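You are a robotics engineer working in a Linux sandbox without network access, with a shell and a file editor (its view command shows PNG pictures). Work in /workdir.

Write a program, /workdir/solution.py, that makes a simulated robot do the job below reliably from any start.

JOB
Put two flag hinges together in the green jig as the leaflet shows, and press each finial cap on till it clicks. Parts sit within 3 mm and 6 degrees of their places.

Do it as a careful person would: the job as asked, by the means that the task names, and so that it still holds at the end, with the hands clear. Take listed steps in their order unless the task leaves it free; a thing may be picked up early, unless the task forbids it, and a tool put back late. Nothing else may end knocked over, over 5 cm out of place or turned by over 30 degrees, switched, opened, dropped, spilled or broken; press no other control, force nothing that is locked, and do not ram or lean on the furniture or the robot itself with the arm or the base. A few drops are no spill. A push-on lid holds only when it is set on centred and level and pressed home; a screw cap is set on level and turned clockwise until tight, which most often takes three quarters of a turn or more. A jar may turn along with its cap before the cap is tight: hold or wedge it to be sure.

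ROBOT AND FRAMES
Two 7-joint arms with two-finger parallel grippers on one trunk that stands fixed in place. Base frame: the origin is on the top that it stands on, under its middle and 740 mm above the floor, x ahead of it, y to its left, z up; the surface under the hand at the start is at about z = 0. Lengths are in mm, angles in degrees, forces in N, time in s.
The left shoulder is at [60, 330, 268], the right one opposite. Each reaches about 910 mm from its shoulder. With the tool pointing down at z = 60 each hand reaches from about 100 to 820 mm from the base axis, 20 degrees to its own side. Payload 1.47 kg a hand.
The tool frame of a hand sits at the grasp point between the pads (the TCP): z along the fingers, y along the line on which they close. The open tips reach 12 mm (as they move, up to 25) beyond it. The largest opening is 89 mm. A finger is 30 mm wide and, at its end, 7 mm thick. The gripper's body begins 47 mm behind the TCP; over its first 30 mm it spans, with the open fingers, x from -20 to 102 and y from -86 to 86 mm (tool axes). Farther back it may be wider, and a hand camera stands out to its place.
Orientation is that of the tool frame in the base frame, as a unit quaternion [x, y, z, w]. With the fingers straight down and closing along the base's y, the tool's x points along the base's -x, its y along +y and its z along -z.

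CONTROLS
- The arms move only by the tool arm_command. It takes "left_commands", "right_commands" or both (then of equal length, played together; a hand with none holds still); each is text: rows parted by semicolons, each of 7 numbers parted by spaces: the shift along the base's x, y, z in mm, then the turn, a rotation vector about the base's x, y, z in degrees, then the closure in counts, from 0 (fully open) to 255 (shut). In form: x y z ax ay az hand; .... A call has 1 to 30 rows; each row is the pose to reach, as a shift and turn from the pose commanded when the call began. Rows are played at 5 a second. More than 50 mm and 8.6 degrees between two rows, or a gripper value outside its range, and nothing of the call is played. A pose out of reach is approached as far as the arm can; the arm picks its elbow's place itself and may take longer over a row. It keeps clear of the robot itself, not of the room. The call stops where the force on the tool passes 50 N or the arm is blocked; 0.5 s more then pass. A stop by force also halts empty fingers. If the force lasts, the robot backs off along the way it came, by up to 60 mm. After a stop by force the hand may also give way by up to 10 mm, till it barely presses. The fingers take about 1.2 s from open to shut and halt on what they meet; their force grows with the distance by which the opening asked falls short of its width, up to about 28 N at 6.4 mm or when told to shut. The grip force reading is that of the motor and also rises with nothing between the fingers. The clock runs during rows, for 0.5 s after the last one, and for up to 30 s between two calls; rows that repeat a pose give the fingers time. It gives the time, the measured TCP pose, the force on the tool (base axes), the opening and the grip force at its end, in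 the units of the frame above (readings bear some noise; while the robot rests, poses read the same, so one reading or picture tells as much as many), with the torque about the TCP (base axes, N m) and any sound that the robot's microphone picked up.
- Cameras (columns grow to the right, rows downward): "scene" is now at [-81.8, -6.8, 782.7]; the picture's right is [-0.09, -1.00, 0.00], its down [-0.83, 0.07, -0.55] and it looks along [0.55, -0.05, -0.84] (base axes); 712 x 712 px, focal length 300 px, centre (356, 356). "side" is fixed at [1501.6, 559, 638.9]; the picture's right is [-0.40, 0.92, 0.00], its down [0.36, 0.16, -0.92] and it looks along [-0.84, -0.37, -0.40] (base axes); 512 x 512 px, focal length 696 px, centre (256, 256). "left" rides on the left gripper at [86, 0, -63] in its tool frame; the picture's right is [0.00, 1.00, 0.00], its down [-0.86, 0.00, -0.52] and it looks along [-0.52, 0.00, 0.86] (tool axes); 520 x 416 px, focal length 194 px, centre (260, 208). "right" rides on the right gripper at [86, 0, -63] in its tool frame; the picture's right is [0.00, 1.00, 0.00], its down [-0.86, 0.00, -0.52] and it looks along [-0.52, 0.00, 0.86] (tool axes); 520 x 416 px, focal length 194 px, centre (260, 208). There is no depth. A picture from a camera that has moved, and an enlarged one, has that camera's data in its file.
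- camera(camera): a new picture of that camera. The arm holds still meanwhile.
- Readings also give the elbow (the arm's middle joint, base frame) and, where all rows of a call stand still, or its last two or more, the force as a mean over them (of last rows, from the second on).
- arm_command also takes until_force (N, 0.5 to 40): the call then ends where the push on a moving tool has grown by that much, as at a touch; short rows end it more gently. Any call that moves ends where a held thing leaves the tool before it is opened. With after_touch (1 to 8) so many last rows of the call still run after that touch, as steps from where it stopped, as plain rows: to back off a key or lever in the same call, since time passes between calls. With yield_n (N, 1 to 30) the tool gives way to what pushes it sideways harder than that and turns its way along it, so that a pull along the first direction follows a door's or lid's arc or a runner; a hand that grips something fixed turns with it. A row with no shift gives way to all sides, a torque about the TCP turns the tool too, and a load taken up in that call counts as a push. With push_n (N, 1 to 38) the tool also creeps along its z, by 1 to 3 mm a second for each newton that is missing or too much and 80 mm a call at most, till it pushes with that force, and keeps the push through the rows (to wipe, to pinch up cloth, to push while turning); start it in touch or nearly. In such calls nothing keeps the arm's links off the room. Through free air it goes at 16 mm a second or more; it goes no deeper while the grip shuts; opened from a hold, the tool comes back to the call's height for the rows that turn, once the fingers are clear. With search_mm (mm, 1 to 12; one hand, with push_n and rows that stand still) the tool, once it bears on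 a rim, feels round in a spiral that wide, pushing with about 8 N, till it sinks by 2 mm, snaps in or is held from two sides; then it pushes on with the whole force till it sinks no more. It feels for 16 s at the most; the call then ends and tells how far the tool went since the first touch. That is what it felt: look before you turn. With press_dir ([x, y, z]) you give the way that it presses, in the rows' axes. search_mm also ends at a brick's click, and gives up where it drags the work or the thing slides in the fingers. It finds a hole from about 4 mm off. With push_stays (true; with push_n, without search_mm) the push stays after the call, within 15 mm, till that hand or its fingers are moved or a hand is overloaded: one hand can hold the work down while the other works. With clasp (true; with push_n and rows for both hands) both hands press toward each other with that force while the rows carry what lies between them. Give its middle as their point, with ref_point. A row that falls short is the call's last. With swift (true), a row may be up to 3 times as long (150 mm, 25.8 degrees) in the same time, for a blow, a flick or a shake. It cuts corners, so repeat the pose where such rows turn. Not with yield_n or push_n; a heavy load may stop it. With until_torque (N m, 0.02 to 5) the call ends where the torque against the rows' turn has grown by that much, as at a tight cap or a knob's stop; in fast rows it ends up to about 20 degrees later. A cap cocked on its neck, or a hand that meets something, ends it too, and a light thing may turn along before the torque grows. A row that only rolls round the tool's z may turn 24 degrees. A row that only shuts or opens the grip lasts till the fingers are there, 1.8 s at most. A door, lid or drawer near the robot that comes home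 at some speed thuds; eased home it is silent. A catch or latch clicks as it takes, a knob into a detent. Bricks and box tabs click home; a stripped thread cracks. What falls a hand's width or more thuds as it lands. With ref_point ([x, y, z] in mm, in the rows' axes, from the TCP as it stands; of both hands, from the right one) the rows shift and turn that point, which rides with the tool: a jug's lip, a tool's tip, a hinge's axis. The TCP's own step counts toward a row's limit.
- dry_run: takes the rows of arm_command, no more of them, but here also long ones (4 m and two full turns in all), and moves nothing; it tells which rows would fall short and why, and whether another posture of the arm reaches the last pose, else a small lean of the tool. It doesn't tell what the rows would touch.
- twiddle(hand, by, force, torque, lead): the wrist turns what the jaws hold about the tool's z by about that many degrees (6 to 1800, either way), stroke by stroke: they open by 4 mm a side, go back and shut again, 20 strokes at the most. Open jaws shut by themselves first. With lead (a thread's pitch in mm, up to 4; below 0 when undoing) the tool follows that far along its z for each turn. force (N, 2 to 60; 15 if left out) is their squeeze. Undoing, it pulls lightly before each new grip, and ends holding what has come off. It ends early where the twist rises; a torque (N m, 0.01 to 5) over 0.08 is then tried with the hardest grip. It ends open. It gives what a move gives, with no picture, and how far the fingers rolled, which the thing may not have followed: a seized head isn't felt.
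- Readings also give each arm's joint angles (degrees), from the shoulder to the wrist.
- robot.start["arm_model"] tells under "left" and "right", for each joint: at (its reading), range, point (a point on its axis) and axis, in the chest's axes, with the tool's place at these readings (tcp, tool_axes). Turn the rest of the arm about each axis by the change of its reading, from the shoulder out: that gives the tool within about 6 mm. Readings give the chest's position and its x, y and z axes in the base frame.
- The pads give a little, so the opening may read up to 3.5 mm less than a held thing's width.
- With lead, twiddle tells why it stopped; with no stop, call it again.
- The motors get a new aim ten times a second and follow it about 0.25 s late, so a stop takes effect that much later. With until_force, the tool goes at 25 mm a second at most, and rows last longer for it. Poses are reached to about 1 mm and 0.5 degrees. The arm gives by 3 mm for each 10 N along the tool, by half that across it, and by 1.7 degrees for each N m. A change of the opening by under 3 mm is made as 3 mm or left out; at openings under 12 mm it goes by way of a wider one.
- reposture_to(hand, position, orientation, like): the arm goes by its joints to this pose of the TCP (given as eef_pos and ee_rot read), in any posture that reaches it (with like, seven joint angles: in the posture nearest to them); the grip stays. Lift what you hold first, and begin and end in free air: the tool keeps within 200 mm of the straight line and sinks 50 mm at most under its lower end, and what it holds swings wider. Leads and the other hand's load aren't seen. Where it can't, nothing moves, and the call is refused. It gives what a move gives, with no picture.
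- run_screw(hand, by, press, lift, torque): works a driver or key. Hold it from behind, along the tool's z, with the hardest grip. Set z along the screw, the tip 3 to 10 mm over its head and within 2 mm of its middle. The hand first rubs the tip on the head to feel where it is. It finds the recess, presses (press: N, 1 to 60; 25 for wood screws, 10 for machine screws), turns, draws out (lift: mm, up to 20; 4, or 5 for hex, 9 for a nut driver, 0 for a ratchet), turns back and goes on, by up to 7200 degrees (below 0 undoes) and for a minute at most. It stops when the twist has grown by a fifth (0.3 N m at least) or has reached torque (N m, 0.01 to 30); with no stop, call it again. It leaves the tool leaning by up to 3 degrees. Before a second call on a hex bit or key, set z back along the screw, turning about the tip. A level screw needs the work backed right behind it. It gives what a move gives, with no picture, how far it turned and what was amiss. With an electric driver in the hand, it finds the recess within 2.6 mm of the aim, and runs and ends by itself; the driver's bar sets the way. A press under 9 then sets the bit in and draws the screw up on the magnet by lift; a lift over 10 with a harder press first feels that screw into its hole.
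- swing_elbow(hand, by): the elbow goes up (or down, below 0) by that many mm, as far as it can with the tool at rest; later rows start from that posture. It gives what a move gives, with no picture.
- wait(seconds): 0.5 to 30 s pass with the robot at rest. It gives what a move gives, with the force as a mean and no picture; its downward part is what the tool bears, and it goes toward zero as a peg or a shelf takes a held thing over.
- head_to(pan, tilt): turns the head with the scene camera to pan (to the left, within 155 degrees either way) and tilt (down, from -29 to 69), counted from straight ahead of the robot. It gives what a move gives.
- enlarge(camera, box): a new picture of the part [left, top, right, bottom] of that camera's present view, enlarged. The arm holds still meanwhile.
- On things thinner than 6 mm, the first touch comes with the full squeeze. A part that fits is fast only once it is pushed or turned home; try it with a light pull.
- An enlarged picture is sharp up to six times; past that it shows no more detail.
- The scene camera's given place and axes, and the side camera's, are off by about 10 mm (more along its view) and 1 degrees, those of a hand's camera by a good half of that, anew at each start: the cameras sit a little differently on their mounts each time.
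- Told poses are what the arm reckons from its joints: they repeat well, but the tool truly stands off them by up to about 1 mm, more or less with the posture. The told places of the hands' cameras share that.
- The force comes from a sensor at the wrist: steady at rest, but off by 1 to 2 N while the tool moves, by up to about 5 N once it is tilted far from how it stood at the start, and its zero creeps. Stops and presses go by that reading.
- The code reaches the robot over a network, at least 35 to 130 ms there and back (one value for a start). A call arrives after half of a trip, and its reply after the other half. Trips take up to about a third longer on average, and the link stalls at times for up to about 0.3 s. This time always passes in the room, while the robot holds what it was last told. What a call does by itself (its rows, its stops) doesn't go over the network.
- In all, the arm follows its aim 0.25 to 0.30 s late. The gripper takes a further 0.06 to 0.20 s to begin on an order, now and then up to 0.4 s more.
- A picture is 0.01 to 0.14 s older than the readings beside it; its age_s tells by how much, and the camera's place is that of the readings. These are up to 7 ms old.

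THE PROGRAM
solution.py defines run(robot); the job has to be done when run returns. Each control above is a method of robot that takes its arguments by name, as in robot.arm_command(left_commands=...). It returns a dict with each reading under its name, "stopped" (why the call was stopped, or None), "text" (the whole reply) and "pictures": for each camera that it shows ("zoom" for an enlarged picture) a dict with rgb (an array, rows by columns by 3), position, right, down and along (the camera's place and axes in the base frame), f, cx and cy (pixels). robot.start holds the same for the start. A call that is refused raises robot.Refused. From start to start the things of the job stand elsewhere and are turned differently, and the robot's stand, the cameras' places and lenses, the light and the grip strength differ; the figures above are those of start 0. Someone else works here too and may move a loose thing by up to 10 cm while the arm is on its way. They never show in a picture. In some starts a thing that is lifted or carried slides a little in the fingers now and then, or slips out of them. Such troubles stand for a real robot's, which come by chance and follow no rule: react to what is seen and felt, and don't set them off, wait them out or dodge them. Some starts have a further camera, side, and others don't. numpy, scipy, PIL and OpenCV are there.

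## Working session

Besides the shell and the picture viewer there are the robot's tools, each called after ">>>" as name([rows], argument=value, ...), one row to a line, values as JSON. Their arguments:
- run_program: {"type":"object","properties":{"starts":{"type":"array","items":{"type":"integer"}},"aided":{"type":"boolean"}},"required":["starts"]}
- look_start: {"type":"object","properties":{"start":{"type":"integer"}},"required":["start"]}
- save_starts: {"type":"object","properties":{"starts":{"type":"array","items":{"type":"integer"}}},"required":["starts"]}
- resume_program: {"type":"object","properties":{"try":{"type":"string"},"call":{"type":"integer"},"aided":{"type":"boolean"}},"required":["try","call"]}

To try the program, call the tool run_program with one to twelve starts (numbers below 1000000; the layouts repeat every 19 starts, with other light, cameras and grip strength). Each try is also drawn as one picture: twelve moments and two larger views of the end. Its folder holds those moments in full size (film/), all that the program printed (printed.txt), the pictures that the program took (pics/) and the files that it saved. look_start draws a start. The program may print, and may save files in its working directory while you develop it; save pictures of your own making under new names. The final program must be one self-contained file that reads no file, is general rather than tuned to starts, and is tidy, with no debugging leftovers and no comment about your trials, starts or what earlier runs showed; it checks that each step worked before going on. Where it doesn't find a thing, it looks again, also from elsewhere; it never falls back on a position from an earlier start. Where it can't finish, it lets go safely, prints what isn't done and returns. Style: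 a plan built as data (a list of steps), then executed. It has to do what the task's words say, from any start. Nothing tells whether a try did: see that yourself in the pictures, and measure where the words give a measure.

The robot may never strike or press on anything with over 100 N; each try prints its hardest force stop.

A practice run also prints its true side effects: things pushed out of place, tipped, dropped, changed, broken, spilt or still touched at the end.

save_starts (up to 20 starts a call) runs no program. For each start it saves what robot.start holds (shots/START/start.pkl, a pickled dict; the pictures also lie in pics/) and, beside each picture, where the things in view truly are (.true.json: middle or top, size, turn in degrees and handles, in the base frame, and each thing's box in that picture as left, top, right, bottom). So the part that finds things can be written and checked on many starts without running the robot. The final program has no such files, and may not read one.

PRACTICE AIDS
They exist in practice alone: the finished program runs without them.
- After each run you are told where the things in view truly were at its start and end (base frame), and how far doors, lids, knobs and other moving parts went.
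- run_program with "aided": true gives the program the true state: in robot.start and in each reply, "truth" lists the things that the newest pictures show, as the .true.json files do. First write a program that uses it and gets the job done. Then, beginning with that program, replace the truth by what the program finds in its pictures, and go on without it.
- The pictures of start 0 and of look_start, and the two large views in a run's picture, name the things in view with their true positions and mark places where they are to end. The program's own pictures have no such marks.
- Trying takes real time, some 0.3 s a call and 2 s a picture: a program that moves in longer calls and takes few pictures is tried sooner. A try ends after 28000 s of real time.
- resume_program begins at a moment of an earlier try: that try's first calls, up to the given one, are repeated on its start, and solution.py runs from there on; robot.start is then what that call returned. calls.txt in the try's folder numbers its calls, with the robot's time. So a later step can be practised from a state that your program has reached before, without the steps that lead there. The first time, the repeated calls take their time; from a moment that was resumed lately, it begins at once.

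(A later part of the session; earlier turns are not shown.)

```bash
cd /workdir && ls && wc -l src/* dev/*.py && cat src/p0_head.py src/p1_geometry.py src/p2_shapes.py
```

```text
data
dev
pics
runs
shots
solution.py
src
start0
    10 src/p0_head.py
   323 src/p1_geometry.py
   151 src/p2_shapes.py
   280 src/p3_fitting.py
   314 src/p4_finding.py
   189 src/p5_robot.py
   182 src/p6_motion.py
   137 src/p7_looking.py
   239 src/p8_planning.py
   111 src/p9_handling.py
    74 src/pz_job.py
    49 dev/base.py
    13 dev/cmp.py
     9 dev/e_fix.py
    18 dev/e_fix2.py
    30 dev/e_parts.py
    33 dev/kin.py
   105 dev/lib.py
    23 dev/links.py
    34 dev/meas1.py
    41 dev/meas2.py
    48 dev/meas3.py
    34 dev/meas4.py
    32 dev/meas5.py
    12 dev/mo.py
     9 dev/mont.py
   101 dev/probe_old.py
    69 dev/rec.py
    20 dev/rect.py
     7 dev/t_open.py
     6 dev/t_survey.py
    11 dev/tab.py
  2714 total
"""Puts two flag hinges together in the green jig."""

import itertools
from contextlib import contextmanager, suppress
from dataclasses import dataclass
from functools import cached_property, lru_cache

import cv2
import numpy as np
from scipy.spatial.transform import Rotation


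# ---------------------------------------------------------------- poses and shapes

X, Y, Z = np.eye(3)


def unit(v):
    v = np.asarray(v, float)
    return v / np.maximum(np.linalg.norm(v, axis=-1, keepdims=True), 1e-9)


def grid(*ticks):
    return np.stack(np.meshgrid(*ticks), -1).reshape(-1, len(ticks)).astype(float)


def pose(place=(0, 0, 0), axes=None):
    """A 4 x 4 pose from a place and a rotation matrix."""
    T = np.eye(4)
    T[:3, 3] = place
    if axes is not None:
        T[:3, :3] = axes
    return T


def shift(x=0.0, y=0.0, z=0.0):
    return pose((x, y, z))


def turn(axis, degrees):
    return pose(axes=cv2.Rodrigues(unit(axis) * np.radians(degrees))[0])


def inverse(T):
    return pose(-T[:3, 3] @ T[:3, :3], T[:3, :3].T)


def carry(T, points):
    """Points given in the frame T, in the frame that T is given in."""
    return np.asarray(points, float) @ T[:3, :3].T + T[:3, 3]


def frame(place, z, x):
    """The pose with this z axis whose x axis comes nearest to x."""
    z = unit(z)
    y = unit(np.cross(z, x))
    return pose(place, np.column_stack([np.cross(y, z), y, z]))


def heading(v):
    return np.degrees(np.arctan2(v[1], v[0]))


def angle_between(a, b):
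    return np.degrees(np.arccos(np.clip(unit(a) @ unit(b), -1, 1)))


def rotation_vector(A, B):
    """The turn in degrees, about the outer axes, that takes pose A to pose B."""
    return Rotation.from_matrix(B[:3, :3] @ A[:3, :3].T).as_rotvec(degrees=True)


def distance(A, B):
    return float(np.linalg.norm(A[:3, 3] - B[:3, 3]))


def between(A, B, step):
    """Poses on the straight way from A to B, at most step mm and 8 degrees apart; the last is B."""
    spin = rotation_vector(A, B)
    count = max(1, int(np.ceil(max(distance(A, B) / step, np.linalg.norm(spin) / 8))))
    return [pose(A[:3, 3] + (B[:3, 3] - A[:3, 3]) * part, cv2.Rodrigues(np.radians(spin * part))[0] @ A[:3, :3])
            for part in np.arange(1, count + 1) / count]


@dataclass
class Solid:
    """A box, or a tube about its z axis: what blocks sight and motion."""
    at: np.ndarray
    half: np.ndarray
    round: bool = False
    bore: float = 0.0

    def clearance(self, points):
        q = np.abs((points - self.at[:3, 3]) @ self.at[:3, :3])
        if self.round:
            q = np.stack([np.hypot(q[..., 0], q[..., 1]), q[..., 2]], -1) - self.half[1:]
        else:
            q -= self.half
        outside = np.maximum(q, 0)
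        return np.sqrt((outside * outside).sum(-1)) + np.minimum(q.max(-1), 0)

    @cached_property
    def corners(self):
        count, reach = (16, 1.0) if self.round else (4, np.sqrt(2))
        angles = np.pi / 4 + 2 * np.pi * np.arange(count) / count
        return carry(self.at, self.half * [(reach * np.cos(a), reach * np.sin(a), z) for a in angles for z in (-1, 1)])

    def skin(self, spacing):
        """Points all over its surface, no farther apart than spacing."""
        ticks = [np.linspace(-1, 1, max(int(np.ceil(2 * h / spacing)), 2 * self.round) + 1) for h in self.half]
        grid = np.stack(np.meshgrid(*ticks), -1).reshape(-1, 3)
        grid = grid[np.abs(grid).max(1) > 0.999]
        if self.round:
            grid[:, :2] = unit(grid[:, :2]) * np.abs(grid[:, :2]).max(1, keepdims=True)
        return carry(self.at, grid * self.half)

    def hides(self, points, eye, grow):
        """Which of the points this solid, grown a little, hides from the eye."""
        p = (points - self.at[:3, 3]) @ self.at[:3, :3]
        d = (eye - points) @ self.at[:3, :3] + 1e-9
        half = self.half + grow
        ends = np.stack([(-half - p) / d, (half - p) / d])
        near, far = ends.min(0), ends.max(0)
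        if not self.round:
            return np.maximum(near.max(1), 0) < np.minimum(far.min(1), 1)
        a, b, c = (d[:, :2] ** 2).sum(1), (p * d)[:, :2].sum(1), (p[:, :2] ** 2).sum(1)

        def span(radius):
            root = np.sqrt(np.maximum(b * b - a * (c - radius ** 2), 0))
            return (-b - root) / a, (-b + root) / a

        enter, leave = span(half[0])
        enter = np.maximum(np.maximum(enter, near[:, 2]), 0)
        leave = np.minimum(np.minimum(leave, far[:, 2]), 1)
        hidden = enter < leave
        if self.bore:
            bore_enter, bore_leave = span(self.bore - grow)
            hidden &= (enter < bore_enter) | (leave > bore_leave)
        return hidden


class Shape:
    """A thing's solids and the edges that show in a picture of it."""

    def __init__(self, spacing):
        self.spacing = spacing
        self.solids = []
        self.creases = np.zeros((0, 4, 3))      # point, tangent, the normals of both faces
        self.flanks = np.zeros((0, 6))          # axis x, axis y, radius, z, normal r, normal z

    def steps(self, length, least=1):
        count = max(least, int(length / self.spacing + 0.37))
        return (np.arange(count)[:, None] + 0.5) / count

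    def crease(self, points, tangents, normal_a, normal_b, at=np.eye(4)):
        rows = np.stack(np.broadcast_arrays(points, tangents, normal_a, normal_b), 1) @ at[:3, :3].T
        rows[:, 0] += at[:3, 3]
        self.creases = np.concatenate([self.creases, rows])

    def line(self, a, b, normal_a, normal_b, at=np.eye(4)):
        a, b = np.array(a, float), np.array(b, float)
        self.crease(a + (b - a) * self.steps(np.linalg.norm(b - a)), unit(b - a), normal_a, normal_b, at)
        return self

    def circle(self, radius, normal_a, normal_b, at):
        """A crease round the z axis of at; the normals are given as (radial, z)."""
        angle = 2 * np.pi * self.steps(2 * np.pi * radius, 8)
        out = np.cos(angle) * X + np.sin(angle) * Y
        self.crease(radius * out, np.cross(Z, out), normal_a[0] * out + normal_a[1] * Z,
                    normal_b[0] * out + normal_b[1] * Z, at)
        return self

    def lathe(self, profile, sharp, x=0.0, y=0.0):
        """Edges of a turned profile of (radius, z), anticlockwise; sharp lists its creases."""
        profile = np.array(profile, float)
        runs = np.roll(profile, -1, 0) - profile
        normals = unit(runs[:, ::-1] * [1, -1])
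        for i in sharp:
            self.circle(profile[i, 0], normals[i - 1], normals[i], shift(x, y, profile[i, 1]))
        for corner, run, normal in zip(profile, runs, normals):
            if normal[0] > 0.3:
                rows = [[x, y, *p, *normal] for p in corner + run * self.steps(np.linalg.norm(run))]
                self.flanks = np.concatenate([self.flanks, rows])
        return self

    def prism(self, x0, x1, section, at=np.eye(4), foot=True):
        """Edges of an anticlockwise (y, z) section drawn out along x; its first side is its foot."""
        corners = np.array([[0, y, z] for y, z in section], float)
        normals = unit(np.cross(np.roll(corners, -1, 0) - corners, X))
        for i, corner in enumerate(corners):
            after = corners[(i + 1) % len(corners)]
            if foot or i > 1:
                self.line(corner + x0 * X, corner + x1 * X, normals[i - 1], normals[i], at)
            if foot or i > 0:
                self.line(corner + x0 * X, after + x0 * X, normals[i], -X, at)
                self.line(corner + x1 * X, after + x1 * X, normals[i], X, at)
        return self

    def block(self, low, high, at=np.eye(4)):
        low, high = np.array(low, float), np.array(high, float)
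        self.solids.append(Solid(at @ pose((low + high) / 2), np.abs(high - low) / 2))
        return self

    def box(self, low, high, at=np.eye(4)):
        """A block with its edges."""
        (x0, y0, z0), (x1, y1, z1) = low, high
        return self.block(low, high, at).prism(x0, x1, [(y0, z0), (y1, z0), (y1, z1), (y0, z1)], at)

    def tube(self, radius, z0, z1, bore=0.0, at=np.eye(4)):
        half = np.array([radius, radius, (z1 - z0) / 2])
        self.solids.append(Solid(at @ shift(z=(z0 + z1) / 2), half, True, bore))
        return self

    def rod(self, a, b, radius):
        run = np.subtract(b, a)
        return self.tube(radius, 0, np.linalg.norm(run), at=frame(a, run, (0.53, 0.67, 0.19)))

    @cached_property
    def bounds(self):
        """The box round all solids."""
        corners = np.concatenate([solid.corners for solid in self.solids])
        return Solid(pose((corners.min(0) + corners.max(0)) / 2), np.ptp(corners, axis=0) / 2)

    @cached_property
    def radius(self):
        return float(np.linalg.norm(self.bounds.half))

    @lru_cache(maxsize=64)
    def skin(self, spacing):
        return np.concatenate([s.skin(spacing) for s in self.solids])

    def clearance(self, points):
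        return np.min([s.clearance(points) for s in self.solids], 0)

    def hides(self, points, eye, grow):
        return np.any([s.hides(points, eye, grow) for s in self.solids], 0)

    def edges(self, eye):
        """All edge points and tangents for this eye, and which of them it sees."""
        points, tangents, normal_a, normal_b = self.creases.transpose(1, 0, 2)
        sight = unit(eye - points)
        facing = np.maximum((sight * normal_a).sum(1), (sight * normal_b).sum(1)) > 0.03
        found = [(points, tangents, facing)]
        x, y, radius, z, normal_r, normal_z = self.flanks.T
        reach = np.hypot(eye[0] - x, eye[1] - y) + 1e-9
        cosine = (radius - normal_z * (eye[2] - z) / normal_r) / reach
        for side in (-1, 1):
            angle = np.arctan2(eye[1] - y, eye[0] - x) + side * np.arccos(np.clip(cosine, -1, 1))
            c, s = np.cos(angle), np.sin(angle)
            found.append((np.column_stack([x + radius * c, y + radius * s, z]),
                          np.column_stack([-normal_z * c, -normal_z * s, normal_r]), np.abs(cosine) < 0.9))
        points, tangents, facing = (np.concatenate(column) for column in zip(*found))
        return points, tangents, facing & ~self.hides(points, eye, -0.08)


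@dataclass(eq=False)
class Kind:
    """What is known of a sort of thing. A part's frame lies at the middle of its axis, z along it."""
    name: str
    shape: Shape
    count: int = 1
    height: float = 0.0
    reversible: bool = False                    # it is the same either way up
    round: bool = False                         # it is the same at any turn about its axis
    rests: tuple = ()                           # its poses at rest on a top, the upright one first
    leans: tuple = ()                           # degrees by which it may lean when something props it
    tint: tuple = ()                            # weights of log red, green, blue by which it stands out


@dataclass(eq=False)
class Thing:
    kind: Kind
    at: np.ndarray
    score: float = 0.0

    @property
    def shape(self):
        return self.kind.shape

    @property
    def middle(self):
        return carry(self.at, self.shape.bounds.at[:3, 3])

    def placed(self, at):
        return Thing(self.kind, at, self.score)

    def clearance(self, points):
        return self.shape.clearance(carry(inverse(self.at), points))

    def hides(self, points, eye, grow=0.5):
        rays, middle = eye - points, self.middle
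        along = np.clip(((middle - points) * rays).sum(1) / (rays * rays).sum(1), 0, 1)
        near = np.linalg.norm(points + along[:, None] * rays - middle, axis=1) < self.shape.radius + grow
        if near.any():
            local = inverse(self.at)
            near[near] = self.shape.hides(carry(local, points[near]), carry(local, eye), grow)
        return near


def obstacle(shape, at=np.eye(4)):
    return Thing(Kind("robot", shape), at)


def clearance(points, obstacles, enough):
    """Each point's distance from the table and the obstacles; exact only up to enough."""
    found = points[..., 2].copy()
    for thing in obstacles:
        local, box = carry(inverse(thing.at), points), thing.shape.bounds
        near = (np.abs(local - box.at[:3, 3]) < box.half + enough).all(-1)
        if near.any():
            found[near] = np.minimum(found[near], thing.shape.clearance(local[near]))
    return found


class Cloud:
    """Points on a moving body, in groups that each need so much room."""

    def __init__(self, *groups):
        self.points = np.concatenate([points for points, _ in groups])
        self.needs = np.concatenate([np.full(len(points), need) for points, need in groups])
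        cells, cell_of = np.unique(np.round(self.points / 16), axis=0, return_inverse=True)
        self.cells, self.cell_of = 16 * cells, cell_of.ravel()

    def room(self, poses, obstacles, enough):
        """The room that is to spare at each pose, up to enough."""
        axes, places = poses[:, :3, :3], poses[:, :3, 3]
        enough_for_all = enough + self.needs.max()
        coarse = clearance(self.cells @ axes.transpose(0, 2, 1) + places[:, None], obstacles, enough_for_all + 14)
        i, j = np.nonzero(coarse[:, self.cell_of] - 14 - self.needs < enough)
        points = np.einsum("nij,nj->ni", axes[i], self.points[j]) + places[i]
        room = np.full(len(poses), float(enough))
        np.minimum.at(room, i, clearance(points, obstacles, enough_for_all) - self.needs[j])
        return room


# ---------------------------------------------------------------- the things of the job

JIG_TOP, SOCKET_FLOOR, SOCKET_X = 17.0, 8.0, 68.0
PIN_HEAD = 10.0
PIN_HOLES, WASHER_PEGS = [(-72, -35, 4), (-22, -35, 4)], [(30, -35, 26), (78, -35, 26)]


def jig_shape():
    shape = Shape(3).box((-140, -32, 0), (140, 32, JIG_TOP))
    for end in (np.eye(4), turn(Z, 180)):
        for x0, x1 in ((108, 126), (-126, -108)):
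            shape.block((x0, 2, JIG_TOP), (x1, 11, 30), end).block((x0, 4.2, JIG_TOP), (x1, 11, 34), end)
            shape.prism(x0, x1, [(2, JIG_TOP), (11, JIG_TOP), (11, 34), (4.2, 34), (2, 30)], end)
        shape.block((-28, 2, JIG_TOP), (28, 11, 78), end).block((-28, 4.2, JIG_TOP), (28, 11, 82), end)
        shape.circle(9.4, (0, 1), (-1, 0), end @ shift(SOCKET_X, 0, JIG_TOP))
        for y in (-22, 22):
            shape.circle(6.4, (0, 1), (1, 0), end @ shift(128, y, 18.5))
    half = [(11, JIG_TOP), (11, 82), (4.2, 82), (2, 78), (2, 64.5)]
    shape.prism(-28, 28, [(-11, JIG_TOP), *half, *((-y, z) for y, z in half[:0:-1])])
    return shape.block((-28, -11, JIG_TOP), (28, 11, 64.5))


def pin_board_shape():
    shape = Shape(3).box((-100, -70, 0), (100, 70, 16))
    for x, y, _ in PIN_HOLES:
        shape.circle(10, (0, 1), (-1, 0), shift(x, y, 16))
    for x, y, z in WASHER_PEGS:
        shape.tube(8, 16, z, at=shift(x, y)).tube(4.5, z, 33, at=shift(x, y))
        shape.circle(4.5, (0, 1), (1, 0), shift(x, y, 33))
    return shape


def leaf_board_shape():
    shape = Shape(3).box((-100, -70, 0), (100, 70, 12))
    for x, y in itertools.product((-75, 20), (-40, 40)):
        shape.tube(4, 12, 26, at=shift(x, y)).lathe([(0, 12), (4, 12), (4, 26), (0, 26)], [1, 2], x, y)
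    return shape


def leaflet_shape():
    shape = Shape(6).box((-210, 0, -1.5), (210, 301, 0), shift(0, -96.7, 5.3) @ turn(X, 59.8))
    return shape.block((-211, -98, 0), (211, 98, 5)).block((-30, 0, 0), (30, 97, 170))


def pin_shape():
    foot, neck, tip = -55.5, PIN_HEAD - 55.5, 55.5
    profile = [(0, foot), (8.5, foot), (9, foot + 0.5), (9, neck - 0.5), (8.5, neck), (5, neck),
               (5, tip - 1.6), (3.5, tip), (0, tip)]
    shape = Shape(1.2).tube(9, foot + 0.5, neck - 0.5).tube(8.5, foot, neck)
    return shape.tube(5, neck, tip - 1.6).tube(3.5, tip - 1.6, tip).lathe(profile, [2, 3, 5, 6, 7])


def leaf_shape():
    shape = Shape(1.2).tube(9, -20, 20, 6.1).tube(9, -19.2, 19.2, 5.3).box((8.8, -1.5, -20), (56, 1.5, 20))
    shape.lathe([(6.1, -20), (9, -20), (9, 20), (6.1, 20), (5.3, 19.2), (5.3, -19.2)], range(6))
    for (x, z), side in itertools.product([(29, 0), (43, 11), (43, -11)], (-1, 1)):
        shape.circle(2.95, (0, 1), (-1, 0), shift(x, 1.5 * side, z) @ turn(X, -90 * side))
    return shape


def ring_shape():
    half = [(11, 1.73), (11, 3.5), (10.5, 4), (6.1, 4), (5.3, 3.2)]
    shape = Shape(1.2).tube(10.5, -4, 4, 6.1).tube(11, -3.5, 3.5, 6.1).tube(11, -3.2, 3.2, 5.3)
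    return shape.lathe([*half, *((r, -z) for r, z in half[::-1])], range(10))


def washer_shape():
    return Shape(1.2).tube(11, -2, 2, 5.9).lathe([(5.9, -2), (11, -2), (11, 2), (5.9, 2)], range(4))


def cap_shape():
    profile = [(6.1, -14), (9, -14), (9, -5), (9, -0.3), (4.7, 1.5), (6.8, 4.2), (7.5, 7), (6.9, 9.8),
               (5.15, 12.4), (0, 14), (0, -4), (6.1, -4)]
    shape = Shape(1.2).tube(9, -14, -0.3).tube(4.7, -0.3, 12.4).tube(6.8, 4.2, 9.8).tube(2, 12, 14)
    return shape.lathe(profile, range(4))


def trunk_shapes():
    """The robot's fixed parts: the camera mast and the feet of both arms."""
    yield Shape(1).tube(52, 0, 86).block((-135, -28, 84), (71, 28, 107)).block((-135, -40, 48), (0, 60, 107))
    yield Shape(1).rod((0, 0, 106), (-165, 0, 700), 24)
    for y in (-330, 330):
        foot = Shape(1).tube(65, 0, 12, at=shift(60, y)).tube(48, 0, 190, at=shift(60, y))
        yield foot.block((-55, y - 28, 0), (60, y + 28, 70))


def finger_reach(gap):
    """How far the fingertips stand beyond the TCP at this opening."""
    return np.sqrt(55 ** 2 - (gap / 2 - 9) ** 2) - 29.9


def finger_frames(gap):
    """Each finger's frame: at its tip, in its pad's face, with y outward."""
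    return [pose((0, side * gap / 2, finger_reach(gap)), np.diag([1.0, side, 1.0])) for side in (-1, 1)]


def finger_shape():
    shape = Shape(0.7).block((-15, 0, -38.5), (15, 2, -1.42)).block((-15.6, 2, -40), (15.6, 6.9, -2.4))
    shape.block((-12.5, 2, -2.4), (12.5, 6.9, 0)).block((-8, 6.9, -40), (8, 13.8, -6.5))
    shape.line((-15, 0, -35), (-15, 0, -5), -Y, -Y).line((-11, 0, -1.42), (11, 0, -1.42), -Y, -Y)
    shape.line((15.6, 2.5, -2.38), (15.6, 5.5, -2.38), X, X).line((16, 6.9, -30), (16, 6.9, -4), X, X)
    shape.line((-16, 2.5, -40), (-16, 4, -40), -Z, -Z).line((16, 2.5, -40.1), (16, 5.5, -40.1), -Z, -Z)
    return shape.line((8, 13.8, -30), (8, 13.8, -13), X, X)


@lru_cache(maxsize=64)
def gripper_shape(gap):
    """The gripper behind its fingers, with its camera."""
    knuckle = 53 + 0.4 * gap
    shape = Shape(1).block((-17, -knuckle, -100), (17, knuckle, finger_reach(gap) - 64))
    for at in finger_frames(gap):
        shape.block((-14, 5, -52), (14, 22, -40.5), at).block((-17, 5, -66), (17, 36, -50), at)
    shape.block((-19, -45, -77), (19, 45, -47.2)).block((-30, -52, -110), (30, 52, -77))
    shape.block((-39, -52, -150), (39, 52, -110)).block((-56, -17, -121), (-30, 17, -82))
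    shape.block((88, -16, -103), (106, 16, -63)).block((70, -16, -106), (112, 16, -76))
    return shape.block((38, -16, -132), (70, 16, -92))


def on_side(height, slope=0.0):
    """At rest with the axis along x, sloping down by some degrees."""
    return shift(z=height) @ turn(Y, 90 + slope)


GREEN, WOOD, LIGHT = (-2.4, 4, -1.6), (2.5, 0, -2.5), (1.2, 1.2, 1.2)
JIG = Kind("jig", jig_shape(), tint=GREEN)
PIN_BOARD = Kind("pin board", pin_board_shape(), tint=WOOD)
LEAF_BOARD = Kind("leaf board", leaf_board_shape(), tint=WOOD)
BOARDS = (PIN_BOARD, LEAF_BOARD)
TOPS = (JIG, *BOARDS)
LEAFLET = Kind("leaflet", leaflet_shape(), tint=LIGHT)
FIXTURES = (*TOPS, LEAFLET)
FINGER = finger_shape()
TRUNK = [obstacle(shape) for shape in trunk_shapes()]
HEAD = obstacle(Shape(1).tube(110, 660, 840), shift(-140, 0))

PIN = Kind("pin", pin_shape(), 2, 111, round=True, rests=(shift(z=55.5), on_side(7.1, 2.3)))
LEAF = Kind("leaf", leaf_shape(), 4, 40, reversible=True, rests=(shift(z=20), on_side(9) @ turn(Z, 82.3)),
            leans=(-17, 17))
RING = Kind("thrust ring", ring_shape(), 2, 8, reversible=True, round=True, rests=(shift(z=4), on_side(11)),
            leans=(30, 60))
WASHER = Kind("washer", washer_shape(), 2, 4, reversible=True, round=True, rests=(shift(z=2), on_side(11)),
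              leans=(30, 60))
CAP = Kind("cap", cap_shape(), 2, 28, round=True, rests=(shift(z=14), on_side(9)), leans=(45, 68, 108))
PARTS = (PIN, LEAF, RING, WASHER, CAP)

# Where a part stands in a hole or hangs on a peg, and not on a top.
NESTS = {(PIN_BOARD, PIN): [(x, y, z + PIN.height / 2) for x, y, z in PIN_HOLES],
         (PIN_BOARD, WASHER): [(x, y, z + WASHER.height / 2) for x, y, z in WASHER_PEGS],
         (JIG, PIN): [(x, 0, SOCKET_FLOOR + PIN.height / 2) for x in (-SOCKET_X, SOCKET_X)]}
```

```bash
cd /workdir && cat src/p5_robot.py src/p6_motion.py
```

```text
# ---------------------------------------------------------------- the robot

WIDEST = 88.9
LINK_RADIUS = 48.0


class Trouble(Exception):
    """A step did not work out."""


def seen_from(picture, at):
    return {**picture, "position": at[:3, 3], "right": at[:3, 0], "along": at[:3, 2]}


class Chain:
    """The kinematics of one arm, for many postures at a time."""

    def __init__(self, start, side):
        model, origin, axes = start["arm_model"][side], start["chest position"], np.array(start["chest axes"])
        self.zero = np.array(model["at"], float)
        self.points = np.array(model["point"]) @ axes + origin
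        self.axes = unit(np.array(model["axis"]) @ axes)
        self.crosses = [np.cross(np.eye(3), axis) for axis in self.axes]
        tool_axes = np.array(model["tool_axes"]) @ axes
        self.tool = frame(np.array(model["tcp"]) @ axes + origin, tool_axes[2], tool_axes[0])
        self.shoulder = self.points[1]
        low, high = np.array(model["range"], float).T
        self.low, self.high = low + [10, 10, 10, 43, 10, 10, 14], high - [10, 10, 10, 14, 10, 25, 14]

    def forward(self, joints):
        """The tool's poses, and a point on each joint's axis and its direction."""
        angles = np.radians(joints - self.zero)[:, :, None, None]
        turned, moved = np.tile(np.eye(3), (len(joints), 1, 1)), np.zeros((len(joints), 3))
        points, axes = [], []
        for j, cross in enumerate(self.crosses):
            points.append(turned @ self.points[j] + moved)
            axes.append(turned @ self.axes[j])
            turned = turned @ (np.eye(3) + np.sin(angles[:, j]) * cross + (1 - np.cos(angles[:, j])) * (cross @ cross))
            moved = points[-1] - turned @ self.points[j]
        poses = np.tile(np.eye(4), (len(joints), 1, 1))
        poses[:, :3, :3], poses[:, :3, 3] = turned, moved
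        return poses @ self.tool, np.stack(points, 1), np.stack(axes, 1)

    def solve(self, poses, seeds, stiff=2):
        """Postures near the seeds for these poses, and which of them get there; the stiff joint hardly turns."""
        joints = np.array(seeds, float)
        ease = np.where(np.arange(7) == stiff, 0.1, 1.0)
        open_ = np.arange(len(joints))
        for _ in range(40):
            at, points, axes = self.forward(joints[open_])
            spin = Rotation.from_matrix(poses[open_, :3, :3] @ at[:, :3, :3].transpose(0, 2, 1)).as_rotvec()
            error = np.hstack([(poses[open_, :3, 3] - at[:, :3, 3]) / 300, spin])
            slopes = np.concatenate([np.cross(axes, at[:, None, :3, 3] - points) / 300, axes], 2) * ease[:, None]
            system = slopes.transpose(0, 2, 1) @ slopes + 1e-3 * np.eye(6)
            step = np.degrees(slopes @ np.linalg.solve(system, error[..., None]))[..., 0] * ease
            moved = joints[open_] + step * 20 / np.maximum(np.abs(step).max(1, keepdims=True), 20)
            moved[:, 6] = (moved[:, 6] + 180) % 360 - 180
            moved[:, :6] = np.clip(moved[:, :6], self.low[:6], self.high[:6])
            joints[open_] = moved
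            open_ = open_[np.abs(error).max(1) > 1e-3]
            if not len(open_):
                break
        reached = (joints[:, 6] > self.low[6]) & (joints[:, 6] < self.high[6])
        reached[open_] = False
        return joints, reached

    def seeds(self, poses, swing=0.0):
        """Postures that face these poses with the elbow up, swung aside by some degrees."""
        seeds = np.tile([0, 0, swing, 110, 0, 70, 0.0], (len(poses), 1))
        seeds[:, 0] = heading((poses[:, :3, 3] - self.shoulder).T) * self.axes[0, 2] - swing
        return seeds

    def spine(self, joints):
        """Points along the middle of the links' housings, from the shoulder to the flange."""
        tool, points, axes = self.forward(joints)
        _, shoulder, upper, elbow, _, wrist, _ = points.transpose(1, 0, 2)
        across = axes.transpose(1, 0, 2) * self.axes[0, 2]
        up, back = unit(upper - shoulder), -tool[:, :3, 2]
        fore = axes[:, 4] * np.sign(((elbow - wrist) * axes[:, 4]).sum(1, keepdims=True))
        return np.array([
            shoulder + 70 * across[1], shoulder + 70 * across[1] + 120 * up, shoulder + 160 * up, shoulder + 270 * up,
            elbow + 15 * across[3], elbow - 75 * across[3], wrist + 260 * fore - 70 * across[3], wrist + 235 * fore,
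            wrist + 110 * fore, wrist + 65 * fore + 38 * across[5], wrist + 38 * across[5], wrist - 22 * across[5],
            tool[:, :3, 3] + 250 * back, tool[:, :3, 3] + 170 * back])


class Arm:
    """One arm with its gripper and camera."""

    def __init__(self, rig, side):
        self.rig, self.side = rig, side
        self.chain = Chain(rig.robot.start, side)
        self.first_picture = rig.robot.start["pictures"][side]
        self.camera = inverse(self.at) @ View(self.first_picture, Mount()).told
        self.mount = Mount(carry(inverse(self.camera), 8 * Z))
        self.closure = 0
        self.load = None        # the part in its fingers, in the tool frame

    def reading(self, name):
        return np.array(self.rig.readings[f"{self.side}_{name}"], float)

    @property
    def at(self):
        return pose(self.reading("eef_pos"), Rotation.from_quat(self.reading("ee_rot")).as_matrix())

    @property
    def joints(self):
        return self.reading("joint angles")

    @property
    def gap(self):
        return float(self.reading("finger_gap"))

    def body(self):
        """The arm as it stands, from the shoulder out to the fingers."""
        spine, links = self.chain.spine(self.joints[None])[:, 0], Shape(1)
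        for a, b in zip(spine, spine[1:]):
            beyond = 0.6 * LINK_RADIUS * unit(b - a)
            links.rod(a - beyond, b + beyond, LINK_RADIUS)
        return [obstacle(links), obstacle(gripper_shape(round(self.gap)), self.at),
                *(obstacle(FINGER, self.at @ at) for at in finger_frames(self.gap))]

    def play(self, poses, **options):
        """Moves through the poses; tells why it stopped early, if it did."""
        for first in range(0, len(poses), 30):
            start = poses[first - 1] if first else self.at
            rows = [(*(p[:3, 3] - start[:3, 3]), *rotation_vector(start, p)) for p in poses[first:first + 30]]
            text = "; ".join(" ".join(f"{v:.2f}" for v in row) + f" {self.closure}" for row in rows)
            stopped = self.rig.call("arm_command", **{f"{self.side}_commands": text}, **options)
            if stopped:
                return stopped
        return None

    def line(self, target, step=25.0, **options):
        """Moves straight to a pose, by step mm a row."""
        return self.play(between(self.at, target, step), **options)

    def set_gap(self, gap):
        self.closure = int(np.clip(round(255 * (1 - gap / WIDEST)), 0, 255))
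        return self.play([self.at])

    def swing(self, joints, target):
        """Goes by the joints to a pose."""
        return self.rig.call("reposture_to", hand=self.side, position=target[:3, 3].tolist(), like=joints.tolist(),
                             orientation=Rotation.from_matrix(target[:3, :3]).as_quat().tolist())

    def whole_view(self):
        """The camera as it stands now, to tell what it would see."""
        return View(seen_from(self.first_picture, self.at @ self.camera), self.mount, self.rig.bodies())

    def view(self, point=None, radius=None):
        """A picture from the hand's camera: all of it, or enlarged to so many mm round a point."""
        if point is None:
            picture = self.rig.robot.camera(camera=self.side)["pictures"][self.side]
        else:
            whole = self.whole_view()
            half = whole.size / 2 * np.clip(2 * radius * whole.scale(point) / whole.size[1], 1 / 6, 1)
            middle = np.clip(whole.project(point), half, whole.size - half)
            box = np.round([*(middle - half), *(middle + half)]).astype(int).tolist()
            picture = self.rig.robot.enlarge(camera=self.side, box=box)["pictures"]["zoom"]
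        return View(picture, self.mount, self.rig.bodies())

    def in_hand(self, view, robot_parts):
        """The same view in the tool's frame."""
        return View(seen_from(view.picture, self.camera), self.mount, robot_parts)


class Rig:
    """The robot, with its latest readings."""

    def __init__(self, robot):
        self.robot = robot
        self.readings = dict(robot.start)
        self.arms = [Arm(self, "left"), Arm(self, "right")]

    def call(self, control, **arguments):
        try:
            self.readings.update(getattr(self.robot, control)(**arguments))
        except self.robot.Refused as refusal:
            return f"refused: {refusal}"
        return self.readings["stopped"]

    def other(self, arm):
        return self.arms[arm is self.arms[0]]

    def bodies(self):
        return [*TRUNK, *self.arms[0].body(), *self.arms[1].body()]


# ---------------------------------------------------------------- moving clear of things

SPARE = 22.0            # the room that a hand keeps on its way through the air
HIGH = 500.0            # a TCP height from which a hand overlooks all that stands on the table


@lru_cache(maxsize=64)
def hand_cloud(gap):
    return Cloud(*hand_points(gap))


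def hand_points(gap):
    fingers = np.concatenate([carry(at, FINGER.skin(5)) for at in finger_frames(gap)])
    return (fingers, 0.0), (gripper_shape(gap).skin(10), 4.0)


class Mover:
    """Finds postures and ways that keep an arm clear of the things on the bench, and goes them."""

    def __init__(self, rig, bench):
        self.rig, self.bench = rig, bench
        self.working = list(rig.arms)                           # the arms that are not parked
        self.parked = {arm: arm.body() for arm in rig.arms}     # each arm where it rests
        self.shoulders = [obstacle(Shape(1).tube(118, -55, 60).tube(70, -110, 0), pose(arm.chain.shoulder))
                          for arm in rig.arms]

    def obstacles(self, arm):
        """All that is in this arm's way while the other one is parked."""
        return [*TRUNK, HEAD, *self.parked[self.rig.other(arm)], *self.bench.things]

    def hand_room(self, arm, cloud, poses, enough):
        return cloud.room(np.asarray(poses), [*self.shoulders, *self.obstacles(arm)], enough)

    def link_room(self, arm, joints):
        """The room round beads all along the arm, for each posture."""
        spine = arm.chain.spine(joints)
        beads = np.concatenate([spine[:1], *(spine[:-1] + np.diff(spine, axis=0) * k / 3 for k in (1, 2, 3))])
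        return np.minimum(clearance(beads, self.obstacles(arm), 100), 100).T - LINK_RADIUS

    def postures(self, arm, poses, costs):
        """Those poses that the arm can take, the cheapest first: pose, joints and cost."""
        if not len(poses):
            return
        for swings in ((0,), (-45, 45), (-85, 85)):
            every = np.concatenate([poses] * len(swings))
            joints, reached = arm.chain.solve(every, np.concatenate([arm.chain.seeds(poses, s) for s in swings]))
            if not reached.any():
                continue
            every, joints = every[reached], joints[reached]
            room = self.link_room(arm, joints).min(1)
            margin = np.minimum(joints - arm.chain.low, arm.chain.high - joints).min(1)
            total = (np.tile(costs, len(swings))[reached] + np.abs(joints - arm.joints).max(1) / 120
                     + np.abs(joints[:, 2]) / 30 + np.maximum(15 - margin, 0) / 8 + np.maximum(35 - room, 0) / 10)
            for i in np.argsort(total):
                if room[i] > 14:
                    yield every[i], joints[i], total[i]

    def follow(self, arm, poses, joints):
        """The postures for poses near one that the arm takes with these joints; None if one is out of reach."""
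        found, reached = arm.chain.solve(np.asarray(poses), np.tile(joints, (len(poses), 1)))
        good = reached.all() and np.abs(found - joints).max() < 60 and self.link_room(arm, found).min() > 10
        return found if good else None

    def is_clear(self, arm, cloud, stops):
        """Whether the way by the joints through these postures is clear."""
        joints = np.concatenate([np.linspace(a, b, int((np.abs(b - a) / [2, 2, 2, 2, 4, 4, 6]).max()) + 2)
                                 for a, b in zip(stops, stops[1:])])
        room = self.link_room(arm, joints)
        if (room < np.minimum(np.minimum(room[0], room[-1]) - 2, SPARE)).any():
            return False
        poses = arm.chain.forward(joints)[0]
        gone = np.cumsum(np.linalg.norm(np.diff(poses[:, :3, 3], axis=0, prepend=poses[:1, :3, 3]), axis=1))
        room = self.hand_room(arm, cloud, poses, SPARE + 10)
        first, last = (min(0.7 * end, end - 1) for end in room[[0, -1]])
        return (room >= np.minimum(np.minimum(first + 0.1 * gone, last + 0.1 * (gone[-1] - gone)), SPARE)).all()

    def raised(self, arm, joints, height, stiff=2):
        """A posture like this one with the hand at least so high, drawn in where it has to be."""
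        at = arm.chain.forward(joints[None])[0][0]
        if at[2, 3] > height - 20:
            return []
        inward = unit((arm.chain.shoulder - at[:3, 3]) * [1, 1, 0])
        poses = np.array([pose((height - at[2, 3]) * Z + drawn * inward) @ at for drawn in (0, 50, -50, 120, -120)])
        found, reached = arm.chain.solve(poses, np.tile(joints, (len(poses), 1)), stiff)
        return list(found[reached][:1])

    @staticmethod
    def facing(arm, joints):
        return heading(arm.chain.forward(joints[None])[1][0, 5] - arm.chain.shoulder)

    @staticmethod
    def upright(arm, facing, roll):
        """The posture that faces this way with the hand high, drawn in and pointing down."""
        return np.array([np.clip(facing, -160, 160) * arm.chain.axes[0, 2], -34, 0, 111, 0, 103, roll])

    def ways(self, arm, start, goal):
        """Ways from one posture to another, the lowest first."""
        for height in (0, 150, 200, 250, 320, 390, 460):
            up, down = self.raised(arm, start, height), self.raised(arm, goal, height)
            if up or down or not height:
                yield [start, *up, *down, goal]
        for first, last in itertools.product((0, 250, 400), repeat=2):
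            up, down = self.raised(arm, start, first), self.raised(arm, goal, last)
            yield [start, *up, *(self.upright(arm, self.facing(arm, q), q[6]) for q in (start, goal)), *down, goal]

    def go(self, arm, target, joints):
        """Takes the hand through the air to a pose, in about this posture."""
        groups = list(hand_points(round(arm.gap)))
        if arm.load:
            groups.append((carry(arm.load.at, arm.load.shape.skin(8)), 0.0))
        cloud = Cloud(*groups)
        stops = next((way for way in self.ways(arm, arm.joints, joints) if self.is_clear(arm, cloud, way)), None)
        if stops is None:
            raise Trouble(f"the {arm.side} arm has no clear way")
        hops = [hop for a, b in zip(stops, stops[1:]) for hop in np.linspace(a, b, int(abs(b - a)[0] / 80) + 2)[1:]]
        for hop in hops:
            stopped = arm.swing(hop, target if hop is hops[-1] else arm.chain.forward(hop[None])[0][0])
            if stopped:
                raise Trouble(f"the {arm.side} arm stopped on its way: {stopped}")

    def take_posture(self, arm, joints):
        self.go(arm, arm.chain.forward(joints[None])[0][0], joints)

    def roll(self, arm, angle):
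        """Turns the last joint alone."""
        if abs(angle - arm.joints[6]) > 10:
            self.take_posture(arm, np.append(arm.joints[:6], angle))

    def rise(self, arm):
        """Lifts a hand over all that may stand on the table, with no turn of the shoulder."""
        for joints in self.raised(arm, arm.joints, HIGH, stiff=0):
            self.take_posture(arm, joints)
        self.parked[arm] = arm.body()

    def park(self, arm):
        """Rests an arm high up, turned as far to its own side as there is room."""
        if arm not in self.working:
            return
        needed = min(self.link_room(arm, arm.joints[None]).min(), SPARE)
        for facing in np.sign(arm.chain.shoulder[1]) * np.array([100, 75, 50, 30, 10, -10]):
            joints = self.upright(arm, facing, np.clip(arm.joints[6], -90, 90))
            with suppress(Trouble):
                if self.link_room(arm, joints[None]).min() >= needed:
                    self.take_posture(arm, joints)
                    break
        self.working.remove(arm)
        self.parked[arm] = arm.body()

    def travel(self, arm, target, joints):
        """Parks the other arm and takes this one to a pose."""
        self.park(self.rig.other(arm))
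        self.working = [arm]
        self.go(arm, target, joints)

    def lookouts(self, arm, point, away, shun):
        """Poses from which the hand's camera sees a point from so far, with what each costs."""
        sights = [(turn(Z, azimuth) @ turn(Y, lean))[:3, 2] for lean, count in ((0, 1), (18, 6), (34, 8), (50, 10))
                  for azimuth in np.arange(count) * 360 / count]
        poses, costs = [], []
        for sight in sights:
            eye = point + away * sight
            ring = point + 30 * sight + 25 * np.array([X, -X, Y, -Y, 0 * X])
            hidden = np.any([thing.hides(ring, eye) for thing in self.obstacles(arm)], 0).mean()
            stale = sum(angle_between(sight, old - point) < 20 for old in shun)
            for spin in range(0, 360, 45):
                poses.append(frame(eye, -sight, turn(Z, spin)[:3, 0]) @ turn(Y, 8) @ pose(-arm.camera[:3, 3]))
                costs.append(angle_between(sight, Z) / 10 + 12 * hidden + 6 * stale)
        poses, costs = np.array(poses), np.array(costs)
        clear = self.hand_room(arm, hand_cloud(round(arm.gap)), poses, SPARE + 1) > SPARE
        return poses[clear], costs[clear] + 3 * (arm not in self.working)

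    def face(self, point, away, shun=(), arms=()):
        """Brings a hand's camera to bear on a point, if it can from elsewhere than the eyes to shun."""
        options = [(cost, arm, target, joints) for arm in arms or self.rig.arms for target, joints, cost in
                   itertools.islice(self.postures(arm, *self.lookouts(arm, point, away, shun)), 2)]
        for _, arm, target, joints in sorted(options, key=lambda option: option[0]):
            with suppress(Trouble):
                self.travel(arm, target, joints)
                return arm
        raise Trouble("no camera can be brought to bear on the place")
```

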